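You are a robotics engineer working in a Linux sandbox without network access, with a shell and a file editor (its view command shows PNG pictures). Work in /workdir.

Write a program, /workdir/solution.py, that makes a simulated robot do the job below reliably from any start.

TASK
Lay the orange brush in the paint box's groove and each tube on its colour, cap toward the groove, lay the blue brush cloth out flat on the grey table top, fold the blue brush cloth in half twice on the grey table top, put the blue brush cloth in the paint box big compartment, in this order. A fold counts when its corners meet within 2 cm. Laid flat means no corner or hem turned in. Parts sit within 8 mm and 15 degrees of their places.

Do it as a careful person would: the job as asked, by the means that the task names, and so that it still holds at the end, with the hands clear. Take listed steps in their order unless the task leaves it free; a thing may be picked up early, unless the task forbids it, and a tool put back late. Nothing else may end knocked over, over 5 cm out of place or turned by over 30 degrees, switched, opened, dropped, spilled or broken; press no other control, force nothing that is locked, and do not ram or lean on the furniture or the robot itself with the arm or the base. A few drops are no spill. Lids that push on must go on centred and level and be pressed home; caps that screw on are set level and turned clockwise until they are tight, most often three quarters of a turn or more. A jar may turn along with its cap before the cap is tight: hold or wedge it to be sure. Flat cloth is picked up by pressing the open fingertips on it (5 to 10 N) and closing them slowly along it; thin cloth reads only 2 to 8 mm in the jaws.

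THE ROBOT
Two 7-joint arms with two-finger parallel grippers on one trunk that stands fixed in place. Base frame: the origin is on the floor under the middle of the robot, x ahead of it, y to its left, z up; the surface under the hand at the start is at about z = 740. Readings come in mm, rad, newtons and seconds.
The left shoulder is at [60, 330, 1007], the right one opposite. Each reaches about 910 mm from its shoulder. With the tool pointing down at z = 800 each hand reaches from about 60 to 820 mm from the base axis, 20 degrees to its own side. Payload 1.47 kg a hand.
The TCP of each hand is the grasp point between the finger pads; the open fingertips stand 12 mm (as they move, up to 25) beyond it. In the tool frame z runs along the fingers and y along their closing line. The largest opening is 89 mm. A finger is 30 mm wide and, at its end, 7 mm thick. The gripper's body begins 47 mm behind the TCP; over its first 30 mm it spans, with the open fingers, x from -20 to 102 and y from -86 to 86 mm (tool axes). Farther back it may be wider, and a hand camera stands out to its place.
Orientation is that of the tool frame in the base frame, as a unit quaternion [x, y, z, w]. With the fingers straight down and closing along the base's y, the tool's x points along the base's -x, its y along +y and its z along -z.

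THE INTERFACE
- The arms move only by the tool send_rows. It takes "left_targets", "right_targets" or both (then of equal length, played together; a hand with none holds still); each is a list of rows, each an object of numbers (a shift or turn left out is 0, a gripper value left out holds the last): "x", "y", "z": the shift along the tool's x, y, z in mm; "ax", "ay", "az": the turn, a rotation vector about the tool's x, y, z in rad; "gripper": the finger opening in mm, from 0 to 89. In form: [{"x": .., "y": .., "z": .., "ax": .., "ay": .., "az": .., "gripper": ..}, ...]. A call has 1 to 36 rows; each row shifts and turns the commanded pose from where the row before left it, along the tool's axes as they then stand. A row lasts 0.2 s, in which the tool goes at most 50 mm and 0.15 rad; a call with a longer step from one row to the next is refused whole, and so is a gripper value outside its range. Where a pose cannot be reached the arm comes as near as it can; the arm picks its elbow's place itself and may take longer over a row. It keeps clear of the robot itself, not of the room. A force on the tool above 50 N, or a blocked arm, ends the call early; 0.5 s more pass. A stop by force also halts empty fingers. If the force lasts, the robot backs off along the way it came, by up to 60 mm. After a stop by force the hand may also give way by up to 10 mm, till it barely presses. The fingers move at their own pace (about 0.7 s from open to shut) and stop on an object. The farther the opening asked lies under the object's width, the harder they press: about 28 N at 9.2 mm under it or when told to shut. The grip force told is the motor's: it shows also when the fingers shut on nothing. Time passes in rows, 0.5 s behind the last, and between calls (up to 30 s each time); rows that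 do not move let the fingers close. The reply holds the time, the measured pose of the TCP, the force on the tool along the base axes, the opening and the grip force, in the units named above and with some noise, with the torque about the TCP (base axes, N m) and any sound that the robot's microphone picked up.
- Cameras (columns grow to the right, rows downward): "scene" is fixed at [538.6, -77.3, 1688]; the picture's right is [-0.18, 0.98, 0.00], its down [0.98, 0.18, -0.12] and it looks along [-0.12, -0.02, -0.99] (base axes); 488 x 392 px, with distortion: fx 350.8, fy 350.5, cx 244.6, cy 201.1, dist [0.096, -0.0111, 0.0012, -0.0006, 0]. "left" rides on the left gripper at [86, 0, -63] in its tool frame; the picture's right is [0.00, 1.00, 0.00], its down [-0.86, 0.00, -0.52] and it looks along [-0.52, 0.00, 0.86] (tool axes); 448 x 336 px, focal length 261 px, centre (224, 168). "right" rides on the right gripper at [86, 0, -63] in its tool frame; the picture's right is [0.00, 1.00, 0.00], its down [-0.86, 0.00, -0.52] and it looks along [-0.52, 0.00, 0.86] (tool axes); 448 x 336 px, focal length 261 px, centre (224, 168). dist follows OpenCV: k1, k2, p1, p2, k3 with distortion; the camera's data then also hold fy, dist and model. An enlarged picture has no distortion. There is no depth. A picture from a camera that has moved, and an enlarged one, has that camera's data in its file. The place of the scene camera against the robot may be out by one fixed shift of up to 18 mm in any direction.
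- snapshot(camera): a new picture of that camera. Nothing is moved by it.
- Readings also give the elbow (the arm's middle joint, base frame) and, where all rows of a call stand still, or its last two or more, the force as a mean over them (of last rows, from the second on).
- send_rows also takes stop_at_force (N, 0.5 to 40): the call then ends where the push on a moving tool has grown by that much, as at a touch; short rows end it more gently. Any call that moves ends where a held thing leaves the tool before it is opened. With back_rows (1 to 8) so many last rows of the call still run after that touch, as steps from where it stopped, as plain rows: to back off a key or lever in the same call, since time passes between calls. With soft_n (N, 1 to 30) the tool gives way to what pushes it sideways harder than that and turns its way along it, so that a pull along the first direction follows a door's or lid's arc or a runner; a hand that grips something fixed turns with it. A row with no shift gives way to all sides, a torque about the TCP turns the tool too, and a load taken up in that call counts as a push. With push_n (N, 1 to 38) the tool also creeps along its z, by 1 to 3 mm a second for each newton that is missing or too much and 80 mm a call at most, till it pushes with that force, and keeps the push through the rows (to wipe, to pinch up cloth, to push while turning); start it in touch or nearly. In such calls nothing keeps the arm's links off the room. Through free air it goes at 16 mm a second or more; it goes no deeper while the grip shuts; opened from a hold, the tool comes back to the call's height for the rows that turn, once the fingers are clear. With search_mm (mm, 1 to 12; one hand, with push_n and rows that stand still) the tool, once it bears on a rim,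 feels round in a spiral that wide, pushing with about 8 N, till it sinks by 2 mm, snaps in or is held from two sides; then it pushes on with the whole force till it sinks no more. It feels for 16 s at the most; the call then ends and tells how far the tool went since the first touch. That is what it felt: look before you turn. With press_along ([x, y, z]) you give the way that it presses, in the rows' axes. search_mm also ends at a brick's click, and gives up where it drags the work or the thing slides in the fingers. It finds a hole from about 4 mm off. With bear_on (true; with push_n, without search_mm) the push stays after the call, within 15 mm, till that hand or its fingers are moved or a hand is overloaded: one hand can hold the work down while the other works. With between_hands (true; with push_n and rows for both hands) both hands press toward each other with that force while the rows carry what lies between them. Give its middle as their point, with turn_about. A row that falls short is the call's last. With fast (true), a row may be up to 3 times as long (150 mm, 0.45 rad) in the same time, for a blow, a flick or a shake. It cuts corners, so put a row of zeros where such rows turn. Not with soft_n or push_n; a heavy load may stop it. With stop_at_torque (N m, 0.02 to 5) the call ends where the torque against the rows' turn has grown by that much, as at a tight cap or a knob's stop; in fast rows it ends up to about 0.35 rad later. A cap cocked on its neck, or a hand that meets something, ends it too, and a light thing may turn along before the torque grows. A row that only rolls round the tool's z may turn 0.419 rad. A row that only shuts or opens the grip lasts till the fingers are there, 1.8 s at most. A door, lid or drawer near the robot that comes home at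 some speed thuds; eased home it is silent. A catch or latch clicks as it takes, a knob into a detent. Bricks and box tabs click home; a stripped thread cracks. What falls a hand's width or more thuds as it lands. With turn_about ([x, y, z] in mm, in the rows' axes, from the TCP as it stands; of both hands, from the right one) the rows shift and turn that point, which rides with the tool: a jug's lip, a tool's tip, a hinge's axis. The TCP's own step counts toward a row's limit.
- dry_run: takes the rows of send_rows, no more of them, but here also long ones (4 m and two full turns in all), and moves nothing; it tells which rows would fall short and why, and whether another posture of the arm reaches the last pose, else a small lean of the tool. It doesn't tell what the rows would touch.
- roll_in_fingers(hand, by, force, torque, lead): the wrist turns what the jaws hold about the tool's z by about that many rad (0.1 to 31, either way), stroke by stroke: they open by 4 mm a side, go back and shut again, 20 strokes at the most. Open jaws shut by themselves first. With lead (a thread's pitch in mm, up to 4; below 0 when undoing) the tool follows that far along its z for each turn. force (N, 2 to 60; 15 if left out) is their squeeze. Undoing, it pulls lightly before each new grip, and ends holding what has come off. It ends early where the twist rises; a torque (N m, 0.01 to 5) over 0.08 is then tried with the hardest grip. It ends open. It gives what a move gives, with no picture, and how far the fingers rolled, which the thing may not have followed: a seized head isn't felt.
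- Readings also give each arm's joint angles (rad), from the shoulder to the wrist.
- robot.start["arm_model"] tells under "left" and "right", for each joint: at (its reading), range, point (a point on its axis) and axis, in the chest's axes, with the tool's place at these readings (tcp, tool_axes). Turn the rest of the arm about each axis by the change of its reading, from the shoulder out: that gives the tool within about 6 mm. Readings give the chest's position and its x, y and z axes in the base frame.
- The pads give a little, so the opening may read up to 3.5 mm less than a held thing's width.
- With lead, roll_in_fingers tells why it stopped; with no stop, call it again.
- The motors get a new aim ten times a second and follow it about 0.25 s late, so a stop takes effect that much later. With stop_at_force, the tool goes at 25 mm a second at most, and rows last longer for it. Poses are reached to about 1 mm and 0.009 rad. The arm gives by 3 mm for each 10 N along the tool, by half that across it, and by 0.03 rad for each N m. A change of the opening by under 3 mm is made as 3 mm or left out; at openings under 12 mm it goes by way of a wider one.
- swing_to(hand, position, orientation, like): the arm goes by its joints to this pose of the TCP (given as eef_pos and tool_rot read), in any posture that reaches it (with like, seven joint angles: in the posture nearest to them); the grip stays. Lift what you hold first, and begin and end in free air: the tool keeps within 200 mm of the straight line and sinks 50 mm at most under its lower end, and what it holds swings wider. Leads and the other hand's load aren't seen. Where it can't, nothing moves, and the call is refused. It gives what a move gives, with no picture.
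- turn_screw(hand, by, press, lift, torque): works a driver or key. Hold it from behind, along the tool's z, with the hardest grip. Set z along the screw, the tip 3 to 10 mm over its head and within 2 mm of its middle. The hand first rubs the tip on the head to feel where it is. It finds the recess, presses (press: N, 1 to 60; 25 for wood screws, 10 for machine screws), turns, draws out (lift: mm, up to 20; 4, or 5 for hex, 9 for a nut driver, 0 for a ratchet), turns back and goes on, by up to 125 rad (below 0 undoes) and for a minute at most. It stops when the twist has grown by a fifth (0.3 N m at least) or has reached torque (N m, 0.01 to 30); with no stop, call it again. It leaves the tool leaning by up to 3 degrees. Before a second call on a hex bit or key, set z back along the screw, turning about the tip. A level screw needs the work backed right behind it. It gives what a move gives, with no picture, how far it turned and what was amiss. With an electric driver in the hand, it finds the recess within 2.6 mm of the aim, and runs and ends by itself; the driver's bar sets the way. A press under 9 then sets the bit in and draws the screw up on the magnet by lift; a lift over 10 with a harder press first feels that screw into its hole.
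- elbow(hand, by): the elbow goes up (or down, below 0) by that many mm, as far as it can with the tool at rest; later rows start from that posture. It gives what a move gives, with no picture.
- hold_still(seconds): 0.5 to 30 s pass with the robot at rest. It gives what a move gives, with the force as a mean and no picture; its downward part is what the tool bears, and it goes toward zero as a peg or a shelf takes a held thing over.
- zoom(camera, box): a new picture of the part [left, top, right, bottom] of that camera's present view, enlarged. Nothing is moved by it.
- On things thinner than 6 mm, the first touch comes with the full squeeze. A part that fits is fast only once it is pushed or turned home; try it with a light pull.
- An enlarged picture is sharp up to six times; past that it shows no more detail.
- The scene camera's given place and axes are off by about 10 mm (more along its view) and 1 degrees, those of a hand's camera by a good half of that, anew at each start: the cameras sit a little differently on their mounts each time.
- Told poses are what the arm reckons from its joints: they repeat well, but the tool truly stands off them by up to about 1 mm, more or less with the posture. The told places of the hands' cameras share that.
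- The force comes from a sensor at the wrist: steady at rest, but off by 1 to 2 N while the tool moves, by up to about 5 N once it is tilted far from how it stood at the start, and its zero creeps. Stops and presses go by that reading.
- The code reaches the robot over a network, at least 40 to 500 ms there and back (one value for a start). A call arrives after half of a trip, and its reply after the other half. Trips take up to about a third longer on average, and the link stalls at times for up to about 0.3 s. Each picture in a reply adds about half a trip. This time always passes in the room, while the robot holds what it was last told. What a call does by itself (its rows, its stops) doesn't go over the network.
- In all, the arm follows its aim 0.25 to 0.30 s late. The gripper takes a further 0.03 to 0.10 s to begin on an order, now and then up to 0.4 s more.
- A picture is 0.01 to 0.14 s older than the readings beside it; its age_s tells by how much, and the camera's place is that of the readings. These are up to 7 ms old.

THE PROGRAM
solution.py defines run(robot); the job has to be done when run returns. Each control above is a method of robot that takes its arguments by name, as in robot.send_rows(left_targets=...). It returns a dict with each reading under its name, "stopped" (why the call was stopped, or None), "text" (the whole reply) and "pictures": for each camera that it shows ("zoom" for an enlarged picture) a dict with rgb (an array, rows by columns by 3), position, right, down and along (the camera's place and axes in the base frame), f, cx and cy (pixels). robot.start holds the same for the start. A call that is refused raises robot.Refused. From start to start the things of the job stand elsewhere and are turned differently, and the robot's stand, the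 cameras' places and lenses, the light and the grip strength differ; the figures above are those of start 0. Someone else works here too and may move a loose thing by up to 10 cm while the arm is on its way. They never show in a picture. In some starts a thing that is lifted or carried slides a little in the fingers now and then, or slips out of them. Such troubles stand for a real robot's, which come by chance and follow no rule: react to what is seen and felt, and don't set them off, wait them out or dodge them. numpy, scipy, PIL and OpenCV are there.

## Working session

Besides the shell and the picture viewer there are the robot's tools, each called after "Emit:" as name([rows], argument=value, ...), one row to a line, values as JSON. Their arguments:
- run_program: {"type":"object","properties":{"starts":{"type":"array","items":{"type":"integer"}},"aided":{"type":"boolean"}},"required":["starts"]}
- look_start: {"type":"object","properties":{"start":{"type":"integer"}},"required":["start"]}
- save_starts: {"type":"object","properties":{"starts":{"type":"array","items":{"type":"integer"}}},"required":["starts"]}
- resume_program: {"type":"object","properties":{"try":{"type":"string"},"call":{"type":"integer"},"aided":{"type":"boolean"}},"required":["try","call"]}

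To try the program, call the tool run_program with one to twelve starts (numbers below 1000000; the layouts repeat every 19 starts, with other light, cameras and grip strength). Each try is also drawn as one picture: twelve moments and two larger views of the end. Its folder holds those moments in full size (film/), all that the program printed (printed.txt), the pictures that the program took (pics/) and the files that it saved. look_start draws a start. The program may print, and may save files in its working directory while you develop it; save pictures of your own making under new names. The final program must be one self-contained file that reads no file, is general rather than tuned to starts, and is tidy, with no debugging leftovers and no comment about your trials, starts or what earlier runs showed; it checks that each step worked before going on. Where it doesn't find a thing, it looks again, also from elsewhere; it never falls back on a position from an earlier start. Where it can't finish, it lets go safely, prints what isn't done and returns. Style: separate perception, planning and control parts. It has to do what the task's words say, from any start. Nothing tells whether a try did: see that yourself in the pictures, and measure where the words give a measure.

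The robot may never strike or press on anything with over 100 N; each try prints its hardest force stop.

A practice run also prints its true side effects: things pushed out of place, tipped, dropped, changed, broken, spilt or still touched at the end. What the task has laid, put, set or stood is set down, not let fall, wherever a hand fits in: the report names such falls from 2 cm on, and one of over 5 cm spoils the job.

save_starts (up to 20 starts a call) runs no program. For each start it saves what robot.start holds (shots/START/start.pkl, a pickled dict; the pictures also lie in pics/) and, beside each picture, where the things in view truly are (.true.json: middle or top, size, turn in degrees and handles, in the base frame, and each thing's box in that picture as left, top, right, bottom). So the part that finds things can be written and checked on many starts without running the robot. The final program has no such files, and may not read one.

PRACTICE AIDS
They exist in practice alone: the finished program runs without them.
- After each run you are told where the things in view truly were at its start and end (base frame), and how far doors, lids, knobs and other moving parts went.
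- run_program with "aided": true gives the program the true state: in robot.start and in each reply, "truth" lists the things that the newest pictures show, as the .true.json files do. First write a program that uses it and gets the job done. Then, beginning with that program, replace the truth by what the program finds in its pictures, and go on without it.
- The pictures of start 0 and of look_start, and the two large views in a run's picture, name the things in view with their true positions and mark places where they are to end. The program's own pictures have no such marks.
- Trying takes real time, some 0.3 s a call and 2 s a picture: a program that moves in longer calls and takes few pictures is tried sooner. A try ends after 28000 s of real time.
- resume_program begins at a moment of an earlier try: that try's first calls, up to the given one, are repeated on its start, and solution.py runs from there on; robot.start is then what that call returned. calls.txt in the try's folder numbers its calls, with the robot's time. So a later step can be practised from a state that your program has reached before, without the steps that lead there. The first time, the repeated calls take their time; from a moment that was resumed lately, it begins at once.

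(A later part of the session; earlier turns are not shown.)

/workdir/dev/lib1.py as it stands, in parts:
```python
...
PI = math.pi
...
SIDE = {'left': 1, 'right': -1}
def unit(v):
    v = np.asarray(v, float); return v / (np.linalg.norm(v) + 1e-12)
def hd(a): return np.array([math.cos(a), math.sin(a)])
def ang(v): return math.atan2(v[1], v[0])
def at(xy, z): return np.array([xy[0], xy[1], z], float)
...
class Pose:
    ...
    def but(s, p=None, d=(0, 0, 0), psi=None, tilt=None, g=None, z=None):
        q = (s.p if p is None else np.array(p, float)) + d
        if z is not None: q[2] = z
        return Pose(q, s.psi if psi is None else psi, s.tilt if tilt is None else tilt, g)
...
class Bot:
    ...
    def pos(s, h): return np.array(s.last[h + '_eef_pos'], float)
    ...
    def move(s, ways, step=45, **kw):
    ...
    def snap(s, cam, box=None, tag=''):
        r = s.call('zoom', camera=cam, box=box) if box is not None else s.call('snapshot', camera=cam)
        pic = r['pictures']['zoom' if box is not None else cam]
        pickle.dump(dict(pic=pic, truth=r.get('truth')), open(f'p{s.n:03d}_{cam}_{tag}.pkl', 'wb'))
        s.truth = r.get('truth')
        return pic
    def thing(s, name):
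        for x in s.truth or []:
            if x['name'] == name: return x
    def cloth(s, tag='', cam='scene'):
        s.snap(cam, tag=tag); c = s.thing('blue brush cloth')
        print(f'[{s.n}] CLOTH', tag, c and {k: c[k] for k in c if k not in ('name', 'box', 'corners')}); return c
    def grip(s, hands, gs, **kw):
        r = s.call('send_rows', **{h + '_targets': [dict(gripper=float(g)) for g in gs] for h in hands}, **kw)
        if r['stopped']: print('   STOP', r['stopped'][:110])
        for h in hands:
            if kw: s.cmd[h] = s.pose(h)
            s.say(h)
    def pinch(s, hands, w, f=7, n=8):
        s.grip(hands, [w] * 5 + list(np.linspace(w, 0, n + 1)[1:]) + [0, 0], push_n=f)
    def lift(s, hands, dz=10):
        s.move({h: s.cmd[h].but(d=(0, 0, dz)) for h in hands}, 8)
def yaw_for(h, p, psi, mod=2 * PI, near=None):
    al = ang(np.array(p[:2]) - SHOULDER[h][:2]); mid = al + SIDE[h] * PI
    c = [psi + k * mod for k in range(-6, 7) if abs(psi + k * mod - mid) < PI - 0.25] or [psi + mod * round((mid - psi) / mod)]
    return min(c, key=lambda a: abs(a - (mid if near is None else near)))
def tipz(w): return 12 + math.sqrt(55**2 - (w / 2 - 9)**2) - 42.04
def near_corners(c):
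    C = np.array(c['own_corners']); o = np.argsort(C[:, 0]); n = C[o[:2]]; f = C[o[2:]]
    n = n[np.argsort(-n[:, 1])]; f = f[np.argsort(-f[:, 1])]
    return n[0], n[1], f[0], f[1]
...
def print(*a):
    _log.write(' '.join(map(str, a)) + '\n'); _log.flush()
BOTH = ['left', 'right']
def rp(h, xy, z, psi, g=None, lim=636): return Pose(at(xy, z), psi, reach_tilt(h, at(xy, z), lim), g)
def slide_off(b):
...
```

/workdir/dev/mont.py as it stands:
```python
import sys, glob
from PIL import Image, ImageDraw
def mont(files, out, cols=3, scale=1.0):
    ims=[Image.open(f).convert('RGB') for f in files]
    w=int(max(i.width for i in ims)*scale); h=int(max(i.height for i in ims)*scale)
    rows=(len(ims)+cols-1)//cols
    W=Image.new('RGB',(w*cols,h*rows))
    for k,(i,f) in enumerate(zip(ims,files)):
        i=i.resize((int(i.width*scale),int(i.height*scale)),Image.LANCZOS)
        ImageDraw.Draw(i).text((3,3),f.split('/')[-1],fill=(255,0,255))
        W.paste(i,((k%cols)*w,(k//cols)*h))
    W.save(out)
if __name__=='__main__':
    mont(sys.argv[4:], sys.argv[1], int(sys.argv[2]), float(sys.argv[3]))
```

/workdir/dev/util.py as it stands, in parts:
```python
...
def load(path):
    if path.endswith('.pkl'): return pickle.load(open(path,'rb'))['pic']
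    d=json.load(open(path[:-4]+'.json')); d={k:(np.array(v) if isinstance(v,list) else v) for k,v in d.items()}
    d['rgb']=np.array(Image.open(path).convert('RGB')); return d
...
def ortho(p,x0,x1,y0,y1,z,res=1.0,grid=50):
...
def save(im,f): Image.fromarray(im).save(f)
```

```bash
cd /workdir; for s in 0 13 8 18 3 15; do head -1 runs/006_start$s/log.txt; grep -E 'SHORT|STOP|CLOTH slid|^\[(11|14)\]' runs/006_start$s/log.txt | cut -c1-190 | sed 's/q=.*//'; done; python3 dev/mont.py v/a.png 6 0.55 runs/006_start{0,13,8,18,3,15}/pics/*_zoom.png
```

```text
('v', 50, 18, 25)
[6] CLOTH slid {'centre': [836.0, -27.0, 728.0], 'top_z': 748.0, 'own_corners': [[655.0, 120.0, 741.0], [675.0, -182.0, 741.0], [938.0, -162.0, 641.0], [935.0, 134.0, 663.0]], 'lies_open': 0
[11] t=36.3 l [682.6, 103.4, 765.9] psi=274 tilt=0 F=[-0.4, 1.0, 8.0] o=6.8 
[11] t=36.3 r [700.3, -162.8, 766.5] psi=-266 tilt=0 F=[-0.4, -0.2, 6.2] o=6.8 
[14] t=38.7 l [680.1, 104.3, 788.9] psi=274 tilt=0 F=[0.2, 0.3, -0.1] o=2.4 
[14] t=38.7 r [698.9, -164.1, 790.1] psi=-266 tilt=0 F=[-0.4, 0.1, 0.0] o=2.4 
('v', 60, 18, 10)
[6] CLOTH slid {'centre': [836.0, 93.0, 727.0], 'top_z': 748.0, 'own_corners': [[674.0, 258.0, 741.0], [659.0, -43.0, 741.0], [929.0, -58.0, 651.0], [934.0, 239.0, 647.0]], 'lies_open': 0.79
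[11] t=29.0 l [686.5, 239.9, 766.2] psi=267 tilt=1 F=[1.9, 0.0, 6.3] o=2.8 
[11] t=29.0 r [672.6, -23.3, 766.3] psi=-273 tilt=1 F=[1.5, -0.2, 6.9] o=2.4 
[14] t=30.6 l [683.6, 240.4, 790.0] psi=267 tilt=0 F=[-0.2, 0.0, 0.0] o=2.4 
[14] t=30.6 r [669.7, -24.3, 788.7] psi=-273 tilt=0 F=[0.3, 0.1, -0.4] o=2.4 
('u', 50, 30, 18)
[6] CLOTH slid {'centre': [838.0, 91.0, 727.0], 'top_z': 749.0, 'own_corners': [[669.0, 247.0, 741.0], [669.0, -56.0, 741.0], [933.0, -56.0, 646.0], [933.0, 245.0, 651.0]], 'lies_open': 0.79
[11] t=35.4 l [688.3, 214.2, 766.7] psi=180 tilt=1 F=[0.6, -2.8, 6.6] o=6.4 
[11] t=35.4 r [688.2, -23.4, 766.3] psi=-180 tilt=0 F=[-0.3, 1.8, 7.0] o=6.4 
[14] t=37.1 l [686.3, 213.0, 790.3] psi=180 tilt=1 F=[0.2, -3.5, 0.0] o=5.9 
[14] t=37.1 r [685.8, -23.2, 789.3] psi=-180 tilt=1 F=[0.5, 4.0, 0.1] o=2.0 
('d', 50, 25, 25)
[6] CLOTH slid {'centre': [837.0, 89.0, 727.0], 'top_z': 749.0, 'own_corners': [[674.0, 252.0, 741.0], [661.0, -52.0, 741.0], [931.0, -63.0, 651.0], [933.0, 237.0, 647.0]], 'lies_open': 0.79
[11] t=28.4 l [699.5, 225.2, 766.9] psi=222 tilt=1 F=[0.8, -0.9, 6.7] o=1.1 
[11] t=28.4 r [688.3, -25.5, 765.7] psi=-227 tilt=1 F=[-0.3, 0.0, 6.8] o=2.4 
[14] t=30.8 l [697.2, 225.4, 790.5] psi=222 tilt=0 F=[-0.1, -1.2, 0.0] o=1.1 
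[14] t=30.8 r [686.0, -26.9, 789.9] psi=-227 tilt=0 F=[0.2, 1.3, 0.2] o=2.4 
('v', 40, 18, 30)
[6] CLOTH slid {'centre': [831.0, 86.0, 729.0], 'top_z': 748.0, 'own_corners': [[660.0, 238.0, 741.0], [660.0, -65.0, 741.0], [935.0, -52.0, 652.0], [936.0, 243.0, 662.0]], 'lies_open': 0.81
[11] t=36.0 l [690.6, 221.4, 766.2] psi=270 tilt=0 F=[-1.8, -0.5, 7.0] o=0.0 
[11] t=36.0 r [690.6, -45.5, 766.7] psi=-270 tilt=0 F=[-1.6, 0.8, 7.4] o=0.0 
   STOP stopped in row 4 (left hand): the held thing left the tool; the commanded pose is now the measured one
[14] t=38.2 l [689.4, 221.6, 784.8] psi=270 tilt=0 F=[0.0, 0.0, 0.0] o=0.0 
[14] t=38.2 r [689.6, -47.0, 783.9] psi=-270 tilt=0 F=[0.0, 0.1, -0.1] o=0.0 
('u', 60, 10, 18)
[6] CLOTH slid {'centre': [837.0, 52.0, 727.0], 'top_z': 748.0, 'own_corners': [[661.0, 201.0, 741.0], [671.0, -101.0, 741.0], [938.0, -89.0, 643.0], [934.0, 210.0, 655.0]], 'lies_open': 0.7
[11] t=28.1 l [682.2, 189.8, 765.7] psi=182 tilt=0 F=[-0.3, -2.6, 6.1] o=0.0 
[11] t=28.1 r [689.7, -84.5, 766.8] psi=-178 tilt=1 F=[0.0, 6.3, 6.8] o=2.4 
   STOP stopped in row 3 (left hand): the held thing left the tool; the commanded pose is now the measured one
[14] t=29.6 l [680.3, 192.1, 779.5] psi=182 tilt=0 F=[0.0, 0.0, 0.1] o=0.0 
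[14] t=29.6 r [688.5, -91.3, 778.6] psi=-178 tilt=0 F=[0.1, -0.2, -0.2] o=2.0 
```

View /workdir/v/a.png

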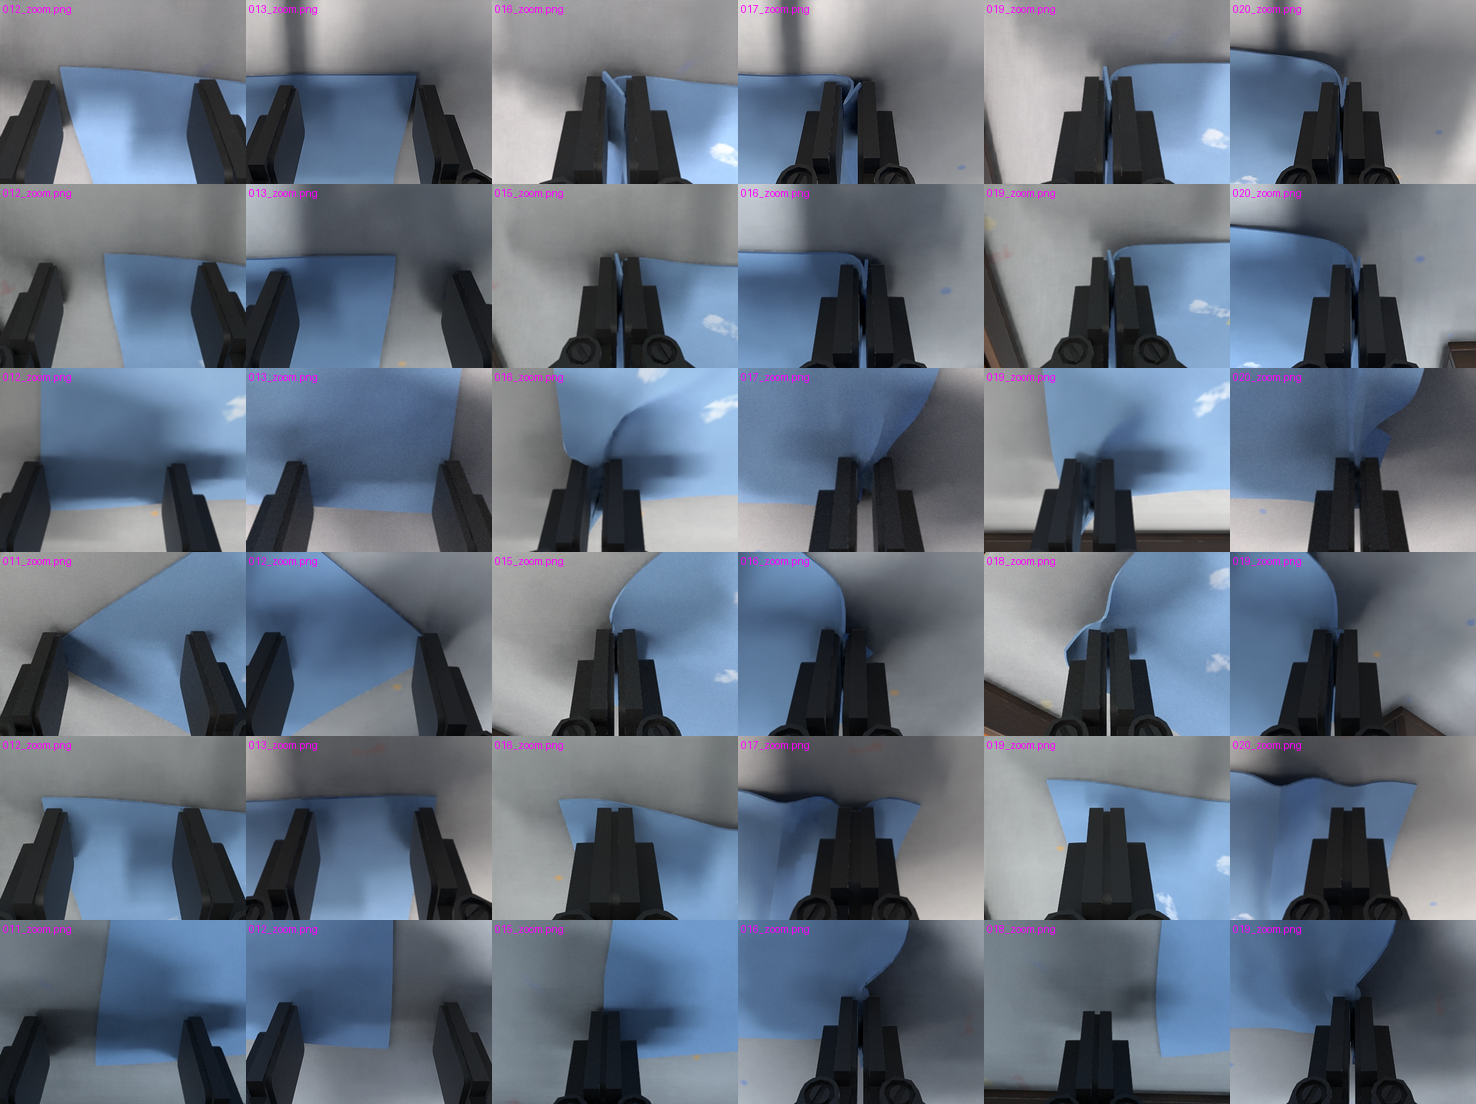

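```bash
cd /workdir && cat >> dev/lib1.py <<'EOF'
def press_pose(h, xy, psi, dz=0.0, g=None):
    P = rp(h, xy, 765, psi, g); t = np.linalg.norm(P.tilt)
    P.p[2] = 740 + 24.3 * math.cos(t) + 13 * math.sin(t) + dz
    P.p[:2] -= P.R[:2, 2] * 24.3
    return P
def slide(b, tracks, psi, f=5, step=14):
    H = list(tracks)
    b.move({h: rp(h, tracks[h][0], 850, psi[h], 0) for h in H})
    b.move({h: press_pose(h, tracks[h][0], psi[h], 4) for h in H}, 25)
    b.grip(H, [0] * 4, push_n=f)
    dz = {h: b.cmd[h].p[2] - press_pose(h, tracks[h][0], psi[h]).p[2] for h in H}
    b.move({h: [press_pose(h, xy, psi[h], dz[h]) for xy in tracks[h][1:]] for h in H}, step, push_n=f)
    b.move({h: rp(h, b.cmd[h].p[:2], 850, psi[h]) for h in H}, 30)
def park(b, psi=None):
    b.move({h: Pose([330, SIDE[h] * 480 + (0 if h == 'left' else -100), 1000], b.cmd[h].psi) for h in BOTH})
def bez(pts, n):
    pts = np.array(pts, float); k = len(pts) - 1
    return [sum(math.comb(k, i) * t**i * (1 - t)**(k - i) * pts[i] for i in range(k + 1)) for t in np.linspace(0, 1, n)]
def edge_pinch(b, pts, v, bite=40, w=60, f=7, near=None, snap=False):
    P = {}
    for h, e in pts.items():
        xy = e[:2] + v * (bite - w / 2)
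        psi = yaw_for(h, xy, ang(v) - PI / 2, PI, near=(near or {'left': 1.5 * PI, 'right': -0.5 * PI})[h])
        P[h] = rp(h, xy, 745 + tipz(w), psi, w, 644)
    b.move({h: rp(h, P[h].p[:2], 860, P[h].psi, w) for h in P}); b.move(P, 25)
    b.pinch(list(P), w, f, 8)
    if snap: [b.snap(h, [112, 130, 336, 298]) for h in P]
    b.lift(list(P), 15)
    return all(b.last[h + '_opening'] > 0.5 for h in P)
def fold_over(b, ends, v, height=110, lean=0.0, w=60, zend=771, out=(0, 70), snap=True, step=16):
    H = list(ends); ways = {}
    for h in H:
        s = b.cmd[h].p[:2].copy(); e = np.array(ends[h][:2]); ways[h] = []
        for u, k in ((0.12, 0.42), (0.3, 0.85), (0.5, 1), (0.7, 0.75), (0.88, 0.3), (1, 0)):
            xy = s + (e - s) * u; z = zend + k * height
            P = rp(h, xy, z, b.cmd[h].psi, None, 644); P.tilt = P.tilt - v * lean * u
            P.p = at(xy, z - 24.3) - P.R[:, 2] * 24.3 + [0, 0, 7 * math.sin(lean * u)]
            ways[h].append(P)
    b.move(ways, step)
    if snap: [b.snap(h) for h in H]
    b.grip(H, np.linspace(12, w, 4))
    if snap: [b.snap(h) for h in H]
    b.move({h: b.cmd[h].but(d=at(v * out[0], out[1])) for h in H}, 15)
    if snap: [b.snap(h) for h in H]
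def report(c):
    C = np.array(c['own_corners']); 
    print('   dists', {f'{i}{j}': round(float(np.linalg.norm(C[i] - C[j]))) for i in range(4) for j in range(i + 1, 4)})
EOF
cat > dev/e5.py <<'EOF'
def run(robot):
    b = Bot(robot)
    merged, outward, lean, bite = {422: (1, 1, 0, 40), 376: (0, 0, 0, 40), 501: (1, 0, 0.6, 40), 419: (0, 1, 0, 30)}[int(b.pos('left')[0])]
    y0 = b.thing('paint box big compartment')['top'][1]; yc = y0 - 315
    c = slide_off(b); NL, NR, FL, FR = near_corners(c)
    if not merged:
        S = np.array([810, NR[1] + 25])
        slide(b, {'right': [S, S * 0.5 + 0.5 * np.array([800, yc - 126]), np.array([790, yc - 126])]}, {'right': -PI})
        park(b); c = b.cloth('side'); NL, NR, FL, FR = near_corners(c)
    u = unit(NR - NL)[:2]; v = np.array([-u[1], u[0]])
    L, R = NL[:2] + 22 * u + 20 * v, NR[:2] - 22 * u + 20 * v; m = (L + R) / 2; half = np.linalg.norm(L - R) / 2
    mid = bez([m, [m[0], yc - 10], [m[0], yc - 10], [m[0] - 60, yc]], 5) + [np.array([285, yc])]
    a0 = ang(-u); n = len(mid)
    side = [hd(a0 + (PI / 2 - a0) * k / (n - 1)) * (half + (129 - half) * k / (n - 1)) for k in range(n)]
    slide(b, {'left': [p + s for p, s in zip(mid, side)], 'right': [p - s for p, s in zip(mid, side)]}, {'left': 1.5 * PI-0.5, 'right': -0.5 * PI})
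    park(b); c = b.cloth('flat'); NL, NR, FL, FR = near_corners(c)
    if not outward: NL, NR, FL, FR = FL, FR, NL, NR
    u = unit(NR - NL)[:2]; v = unit(FL + FR - NL - NR)[:2]
    ok = edge_pinch(b, {'left': NL[:2] + 18 * u, 'right': NR[:2] - 18 * u}, v, bite)
    if not ok: return
    u2 = unit(FR - FL)[:2]; half = np.linalg.norm((b.pos('left') - b.pos('right'))[:2]) / 2; m = (FL + FR)[:2] / 2 - v * bite
    fold_over(b, {'left': m - u2 * half, 'right': m + u2 * half}, v, lean=lean, out=(40 if lean else 0, 70))
    park(b); c = b.cloth('fold1'); report(c)
    NL, FL = NL * 0 + FL, FL
    C = np.array(c['own_corners']); o = np.argsort(C[:, 1]); R = C[o[:2]].mean(0)[:2]; L = C[o[2:]].mean(0)[:2]
    u = unit(L - R)
    ok = edge_pinch(b, {'right': R - v * 88}, u, bite, near={'right': -PI}, snap=True)
    if not ok: return
    fold_over(b, {'right': L - v * 88 - u * bite}, u, height=90, lean=lean, out=(40 if lean else 0, 70))
    park(b); c = b.cloth('fold2'); report(c)
EOF
cat dev/lib1.py dev/e5.py > solution.py
```

```text
(no output)
```

Emit:
run_program(starts=[0,13,8,18], aided=true)

```text
start 0: the program ran to its end; ended at 108 s after 42 calls; force stops 0; side effects: none; picture: runs/007_start0/film.png
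truly, at the start (base frame, mm): white small tube middle [548.0, 146.0, 754.0], turned -90.0 degrees; yellow small tube middle [444.0, 14.0, 754.0], turned 90.0 degrees; red small tube middle [548.0, 15.0, 754.0], turned 90.0 degrees; green small tube middle [444.0, 146.0, 754.0], turned -90.0 degrees; blue small tube middle [496.0, 14.0, 754.0], turned 90.0 degrees; black small tube middle [496.0, 146.0, 754.0], turned -90.0 degrees; blue brush cloth middle [714.0, 22.0, 747.0], its own corners [[559.0, 201.0, 751.0], [513.0, -79.0, 741.0], [867.0, -151.0, 741.0], [907.0, 149.0, 741.0]], 100% lying open; grey table top top [573.0, -370.0, 740.0], turned 90.0 degrees; paint box big compartment top [512.0, 80.0, 746.0], turned -90.0 degrees; canvas key middle [441.0, 319.0, 759.0], turned -180.0 degrees; canvas key middle [389.0, 319.0, 759.0], turned -180.0 degrees; paint box middle [438.0, 80.0, 753.0], turned -90.0 degrees; canvas key middle [493.0, 319.0, 759.0], turned -180.0 degrees; canvas key middle [337.0, 319.0, 759.0], turned -180.0 degrees; key rest middle [415.0, 355.0, 748.0], turned -90.0 degrees; canvas key middle [441.0, 399.0, 759.0], turned -180.0 degrees
truly, at the end (base frame, mm): white small tube middle [548.0, 146.0, 754.0], turned -90.0 degrees; yellow small tube middle [444.0, 14.0, 754.0], turned 90.0 degrees; red small tube middle [548.0, 15.0, 754.0], turned 90.0 degrees; green small tube middle [444.0, 146.0, 754.0], turned -90.0 degrees; blue small tube middle [496.0, 14.0, 754.0], turned 90.0 degrees; black small tube middle [496.0, 146.0, 754.0], turned -90.0 degrees; orange brush middle [589.0, 81.0, 752.0], turned -90.0 degrees; blue brush cloth middle [531.0, -169.0, 747.0], its own corners [[631.0, -109.0, 741.0], [622.0, -85.0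, 741.0], [600.0, -92.0, 747.0], [599.0, -106.0, 741.0]], 28% lying open; grey table top top [573.0, -370.0, 740.0], turned 90.0 degrees; paint box big compartment top [512.0, 80.0, 746.0], turned -90.0 degrees; canvas key middle [337.0, 399.0, 759.0], turned -180.0 degrees; canvas key middle [389.0, 399.0, 759.0], turned -180.0 degrees; canvas key middle [441.0, 399.0, 759.0], turned -180.0 degrees; canvas key middle [337.0, 319.0, 759.0], turned -180.0 degrees; canvas key middle [389.0, 319.0, 759.0], turned -180.0 degrees; key rest middle [415.0, 355.0, 748.0], turned -90.0 degrees

start 13: the program ran to its end; ended at 106 s after 48 calls; force stops 0; side effects: none; picture: runs/007_start13/film.png
truly, at the start (base frame, mm): white small tube middle [548.0, 246.0, 754.0], turned -90.0 degrees; yellow small tube middle [444.0, 114.0, 754.0], turned 90.0 degrees; red small tube middle [548.0, 114.0, 754.0], turned 90.0 degrees; green small tube middle [444.0, 246.0, 754.0], turned -90.0 degrees; blue small tube middle [496.0, 114.0, 754.0], turned 90.0 degrees; black small tube middle [496.0, 246.0, 754.0], turned -90.0 degrees; blue brush cloth middle [715.0, 198.0, 747.0], its own corners [[534.0, 343.0, 739.0], [535.0, 58.0, 749.0], [889.0, 47.0, 741.0], [892.0, 349.0, 741.0]], 100% lying open; grey table top top [573.0, -270.0, 740.0], turned 90.0 degrees; paint box big compartment top [512.0, 180.0, 746.0], turned -90.0 degrees; paint box middle [438.0, 180.0, 753.0], turned -90.0 degrees; canvas key middle [389.0, 419.0, 759.0], turned -180.0 degrees; canvas key middle [337.0, 419.0, 759.0], turned -180.0 degrees; canvas key middle [441.0, 419.0, 759.0], turned -180.0 degrees; canvas key middle [493.0, 419.0, 759.0], turned -180.0 degrees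; key rest middle [415.0, 455.0, 748.0], turned -90.0 degrees; canvas key middle [389.0, 499.0, 759.0], turned 180.0 degrees
truly, at the end (base frame, mm): white small tube middle [548.0, 246.0, 754.0], turned -90.0 degrees; yellow small tube middle [444.0, 114.0, 754.0], turned 90.0 degrees; red small tube middle [548.0, 114.0, 754.0], turned 90.0 degrees; green small tube middle [444.0, 246.0, 754.0], turned -90.0 degrees; blue small tube middle [496.0, 114.0, 754.0], turned 90.0 degrees; black small tube middle [496.0, 246.0, 754.0], turned -90.0 degrees; orange brush middle [589.0, 180.0, 752.0], turned -90.0 degrees; blue brush cloth middle [370.0, -92.0, 747.0], its own corners [[297.0, -7.0, 741.0], [322.0, -177.0, 755.0], [302.0, -2.0, 742.0], [348.0, -14.0, 743.0]], 29% lying open; grey table top top [573.0, -270.0, 740.0], turned 90.0 degrees; paint box big compartment top [512.0, 180.0, 746.0], turned -90.0 degrees; canvas key middle [337.0, 499.0, 759.0], turned 180.0 degrees; canvas key middle [337.0, 419.0, 759.0], turned -180.0 degrees; canvas key middle [389.0, 499.0, 759.0], turned 180.0 degrees; canvas key middle [389.0, 419.0, 759.0], turned -180.0 degrees; canvas key middle [441.0, 499.0, 759.0], turned 180.0 degrees; folded t-shirt middle [385.0, -693.0, 771.0], turned -89.0 degrees

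start 8: the program ran to its end; ended at 94 s after 42 calls; force stops 1, the hardest at 53 N; side effects: none; picture: runs/007_start8/film.png
truly, at the start (base frame, mm): white small tube middle [548.0, 296.0, 754.0], turned -90.0 degrees; yellow small tube middle [444.0, 164.0, 754.0], turned 90.0 degrees; red small tube middle [548.0, 165.0, 754.0], turned 90.0 degrees; green small tube middle [444.0, 296.0, 754.0], turned -90.0 degrees; blue small tube middle [496.0, 164.0, 754.0], turned 90.0 degrees; black small tube middle [496.0, 296.0, 754.0], turned -90.0 degrees; orange brush middle [589.0, 231.0, 752.0], turned -90.0 degrees; blue brush cloth middle [721.0, 164.0, 746.0], its own corners [[532.0, 304.0, 771.0], [544.0, 17.0, 741.0], [907.0, 26.0, 741.0], [884.0, 328.0, 741.0]], 100% lying open; grey table top top [573.0, -220.0, 740.0], turned 90.0 degrees; paint box big compartment top [512.0, 230.0, 746.0], turned -90.0 degrees; canvas key middle [493.0, 469.0, 759.0], turned -180.0 degrees; canvas key middle [441.0, 469.0, 759.0], turned -180.0 degrees; canvas key middle [389.0, 469.0, 759.0], turned -180.0 degrees; canvas key middle [493.0, 549.0, 759.0], turned -180.0 degrees; key rest middle [415.0, 505.0, 748.0], turned -90.0 degrees; canvas key middle [441.0, 549.0, 759.0], turned -180.0 degrees
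truly, at the end (base frame, mm): white small tube middle [548.0, 296.0, 754.0], turned -90.0 degrees; yellow small tube middle [444.0, 164.0, 754.0], turned 90.0 degrees; red small tube middle [548.0, 165.0, 754.0], turned 90.0 degrees; green small tube middle [444.0, 296.0, 754.0], turned -90.0 degrees; blue small tube middle [496.0, 164.0, 754.0], turned 90.0 degrees; black small tube middle [496.0, 296.0, 754.0], turned -90.0 degrees; orange brush middle [589.0, 231.0, 752.0], turned -90.0 degrees; blue brush cloth middle [349.0, -51.0, 746.0], its own corners [[282.0, 43.0, 741.0], [247.0, -137.0, 741.0], [283.0, 65.0, 741.0], [260.0, 32.0, 749.0]], 36% lying open; grey table top top [573.0, -220.0, 740.0], turned 90.0 degrees; paint box big compartment top [512.0, 230.0, 746.0], turned -90.0 degrees; paint box middle [438.0, 230.0, 753.0], turned -90.0 degrees; canvas key middle [337.0, 469.0, 759.0], turned -180.0 degrees; canvas key middle [389.0, 469.0, 759.0], turned -180.0 degrees; canvas key middle [441.0, 469.0, 759.0], turned -180.0 degrees

start 18: the program ran to its end; ended at 72 s after 24 calls; force stops 0; side effects: brush cloth is still touched; picture: runs/007_start18/film.png
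truly, at the start (base frame, mm): white small tube middle [548.0, 196.0, 754.0], turned -90.0 degrees; yellow small tube middle [444.0, 64.0, 754.0], turned 90.0 degrees; red small tube middle [548.0, 65.0, 754.0], turned 90.0 degrees; green small tube middle [444.0, 196.0, 754.0], turned -90.0 degrees; blue small tube middle [496.0, 64.0, 754.0], turned 90.0 degrees; black small tube middle [496.0, 196.0, 754.0], turned -90.0 degrees; blue brush cloth middle [724.0, 151.0, 747.0], its own corners [[533.0, 292.0, 759.0], [552.0, 1.0, 768.0], [908.0, 12.0, 741.0], [888.0, 314.0, 741.0]], 100% lying open; grey table top top [573.0, -320.0, 740.0], turned 90.0 degrees; paint box big compartment top [512.0, 130.0, 746.0], turned -90.0 degrees; paint box middle [438.0, 130.0, 753.0], turned -90.0 degrees; canvas key middle [441.0, 369.0, 759.0], turned -180.0 degrees; canvas key middle [389.0, 369.0, 759.0], turned -180.0 degrees; canvas key middle [493.0, 369.0, 759.0], turned -180.0 degrees; canvas key middle [337.0, 369.0, 759.0], turned -180.0 degrees; key rest middle [415.0, 405.0, 748.0], turned -90.0 degrees; canvas key middle [441.0, 449.0, 759.0], turned -180.0 degrees
truly, at the end (base frame, mm): white small tube middle [548.0, 196.0, 754.0], turned -90.0 degrees; yellow small tube middle [444.0, 64.0, 754.0], turned 90.0 degrees; red small tube middle [548.0, 65.0, 754.0], turned 90.0 degrees; green small tube middle [444.0, 196.0, 754.0], turned -90.0 degrees; blue small tube middle [496.0, 64.0, 754.0], turned 90.0 degrees; black small tube middle [496.0, 196.0, 754.0], turned -90.0 degrees; orange brush middle [589.0, 131.0, 752.0], turned -90.0 degrees; blue brush cloth middle [422.0, -209.0, 742.0], its own corners [[240.0, -52.0, 741.0], [264.0, -326.0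, 747.0], [588.0, -367.0, 741.0], [602.0, -64.0, 741.0]], 99% lying open; grey table top top [573.0, -320.0, 740.0], turned 90.0 degrees; paint box big compartment top [512.0, 130.0, 746.0], turned -90.0 degrees; paint box middle [438.0, 130.0, 753.0], turned -90.0 degrees; yellow t-shirt middle [644.0, -480.0, 775.0], its own corners (two of the hem, then the upper outer ends) [[564.0, -475.0, 742.0], [639.0, -457.0, 741.0], [661.0, -578.0, 741.0], [584.0, -407.0, 743.0]], the middle of its top edge [736.0, -532.0, 742.0], 17% lying open; canvas key middle [337.0, 369.0, 759.0], turned -180.0 degrees; canvas key middle [389.0, 369.0, 759.0], turned -180.0 degrees; folded t-shirt middle [394.0, -738.0, 750.0], turned -91.0 degrees; folded t-shirt middle [385.0, -743.0, 771.0], turned -89.0 degrees
```

```bash
cd /workdir; cat > dev/cl.sh <<'EOF'
#!/bin/bash
# cloth summary of a log
grep -E 'SHORT|STOP|CLOTH|dists|NOTE' $1/log.txt | sed -E "s/'centre': \[[^]]*\], //; s/\.0//g; s/'own_corners': //; s/, /,/g" | cut -c1-170
EOF
chmod +x dev/cl.sh; for s in 0 13 8 18; do echo == $s; dev/cl.sh runs/007_start$s; done; cat > dev/clv.py <<'EOF'
import sys,glob; sys.path.insert(0,'dev')
from util import *
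rows=[]
for d in sys.argv[1:]:
    ims=[]
    for f in sorted(glob.glob(d+'/p*_scene_*.pkl')):
        D=pickle.load(open(f,'rb')); y0=[t for t in D['truth'] if t['name']=='paint box big compartment'][0]['top'][1]
        im=ortho(D['pic'],200,950,y0-560,y0+40,741,2.0,100); cv2.putText(im,f.split('/')[-1][:-4],(30,40),0,0.4,(255,255,0)); ims.append(im)
    rows.append(np.hstack(ims))
w=max(r.shape[1] for r in rows)
save(np.vstack([np.pad(r,((0,0),(0,w-r.shape[1]),(0,0))) for r in rows]),'v/a.png')
EOF
python3 dev/clv.py runs/007_start{0,13,8,18}
```

```text
== 0
[6] CLOTH slid {'top_z': 748,[[655,120,741],[675,-182,741],[938,-162,641],[935,134,663]],'lies_open': 0.8}
[14] CLOTH flat {'top_z': 742,[[265,-87,741],[266,-388,741],[627,-393,741],[628,-89,741]],'lies_open': 1}
[29] CLOTH fold1 {'top_z': 759,[[629,-94,741],[625,-388,751],[603,-390,741],[597,-87,741]],'lies_open': 0.54}
   dists {'01': 294,'02': 297,'03': 33,'12': 24,'13': 302,'23': 303}
[42] CLOTH fold2 {'top_z': 773,[[631,-109,741],[622,-85,741],[600,-92,747],[599,-106,741]],'lies_open': 0.28}
   dists {'01': 26,'02': 36,'03': 32,'12': 24,'13': 31,'23': 15}
== 13
[6] CLOTH slid {'top_z': 748,[[674,258,741],[659,-43,741],[929,-58,651],[934,239,647]],'lies_open': 0.79}
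[13] CLOTH side {'top_z': 747,[[679,33,741],[637,-267,741],[935,-316,681],[937,-19,643]],'lies_open': 0.84}
[20] CLOTH flat {'top_z': 745,[[266,16,741],[262,-284,741],[625,-293,741],[626,9,741]],'lies_open': 1}
[35] CLOTH fold1 {'top_z': 759,[[289,13,741],[293,-288,741],[323,-286,744],[329,12,744]],'lies_open': 0.47}
   dists {'01': 301,'02': 301,'03': 40,'12': 30,'13': 302,'23': 298}
[48] CLOTH fold2 {'top_z': 776,[[297,-7,741],[322,-177,755],[302,-2,742],[348,-14,743]],'lies_open': 0.29}
   dists {'01': 172,'02': 7,'03': 52,'12': 177,'13': 165,'23': 48}
== 8
[6] CLOTH slid {'top_z': 749,[[669,247,741],[669,-56,741],[933,-56,646],[933,245,651]],'lies_open': 0.79}
[14] CLOTH flat {'top_z': 743,[[263,65,741],[267,-237,741],[629,-236,741],[625,67,741]],'lies_open': 1}
   SHORT ["right hand out of reach,approached as far as the arm can: row 3 (row 3: the arm would meet the robot's body; short by 12 mm and 0 rad)"]
   SHORT ["left hand out of reach,approached as far as the arm can: row 1 (row 1: the arm would meet the robot's body; short by 26 mm and 035 rad)","right hand out of rea
[29] CLOTH fold1 {'top_z': 762,[[277,65,741],[279,-238,741],[270,-234,762],[259,63,752]],'lies_open': 0.55}
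   dists {'01': 303,'02': 300,'03': 21,'12': 23,'13': 302,'23': 297}
   SHORT ["right hand out of reach,approached as far as the arm can: row 3 (row 3: the arm would meet the robot's body; short by 4 mm and 052 rad)"]
   STOP stopped in row 22 (left hand): the force on the tool passed its limit at 53 N (the readings are from after the
   SHORT ["left hand out of reach,approached as far as the arm can: row 1 (row 1: the arm would meet the robot's body; short by 29 mm and 035 rad)"]
   STOP stopped in row 2 (left hand): the arm was blocked (arm near the robot's body); the commanded pose is now the m
[42] CLOTH fold2 {'top_z': 771,[[282,43,741],[247,-137,741],[283,65,741],[260,32,749]],'lies_open': 0.36}
   dists {'01': 183,'02': 22,'03': 26,'12': 205,'13': 170,'23': 41}
== 18
[6] CLOTH slid {'top_z': 749,[[674,252,741],[661,-52,741],[931,-63,651],[933,237,647]],'lies_open': 0.79}
[13] CLOTH side {'top_z': 746,[[682,-22,741],[640,-323,741],[936,-369,675],[936,-74,639]],'lies_open': 0.82}
[20] CLOTH flat {'top_z': 742,[[269,-34,741],[265,-335,741],[628,-345,741],[630,-42,741]],'lies_open': 1}
   STOP stopped in row 2 (left hand): the held thing left the tool; the commanded pose is now the measured one
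```

View /workdir/v/a.png

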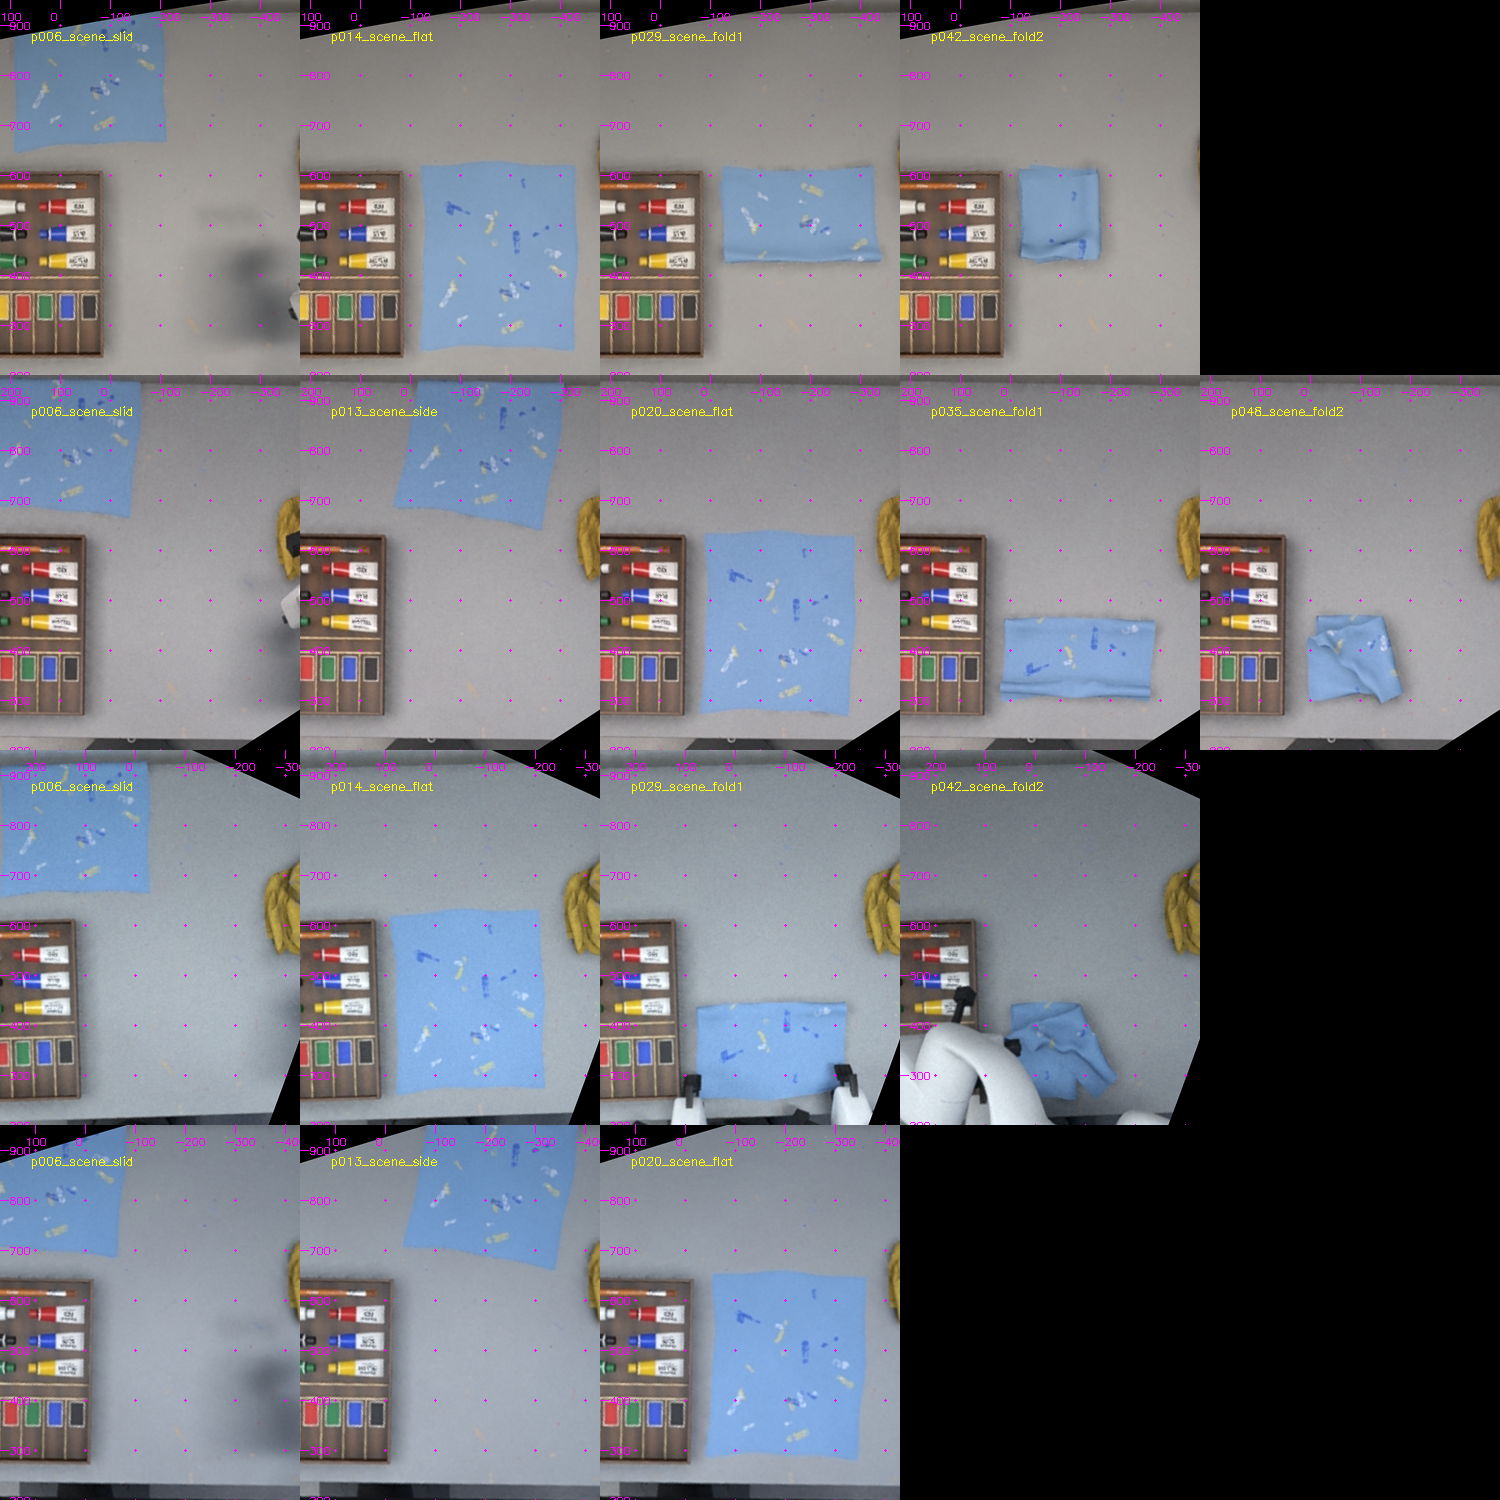

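```bash
cd /workdir; ls runs/007_start0/pics/*.png | xargs -n1 basename | tr '\n' ' '; python3 dev/mont.py v/a.png 5 0.68 $(ls runs/007_start{0,13}/pics/*_{right,left,zoom}.png | grep -v 000_ | sort)
```

```text
000_left.png 000_right.png 000_scene.png 008_scene.png 020_scene.png 029_left.png 030_right.png 032_left.png 033_right.png 036_left.png 037_right.png 040_scene.png 046_zoom.png 050_right.png 052_right.png 054_right.png 057_scene.png 
```

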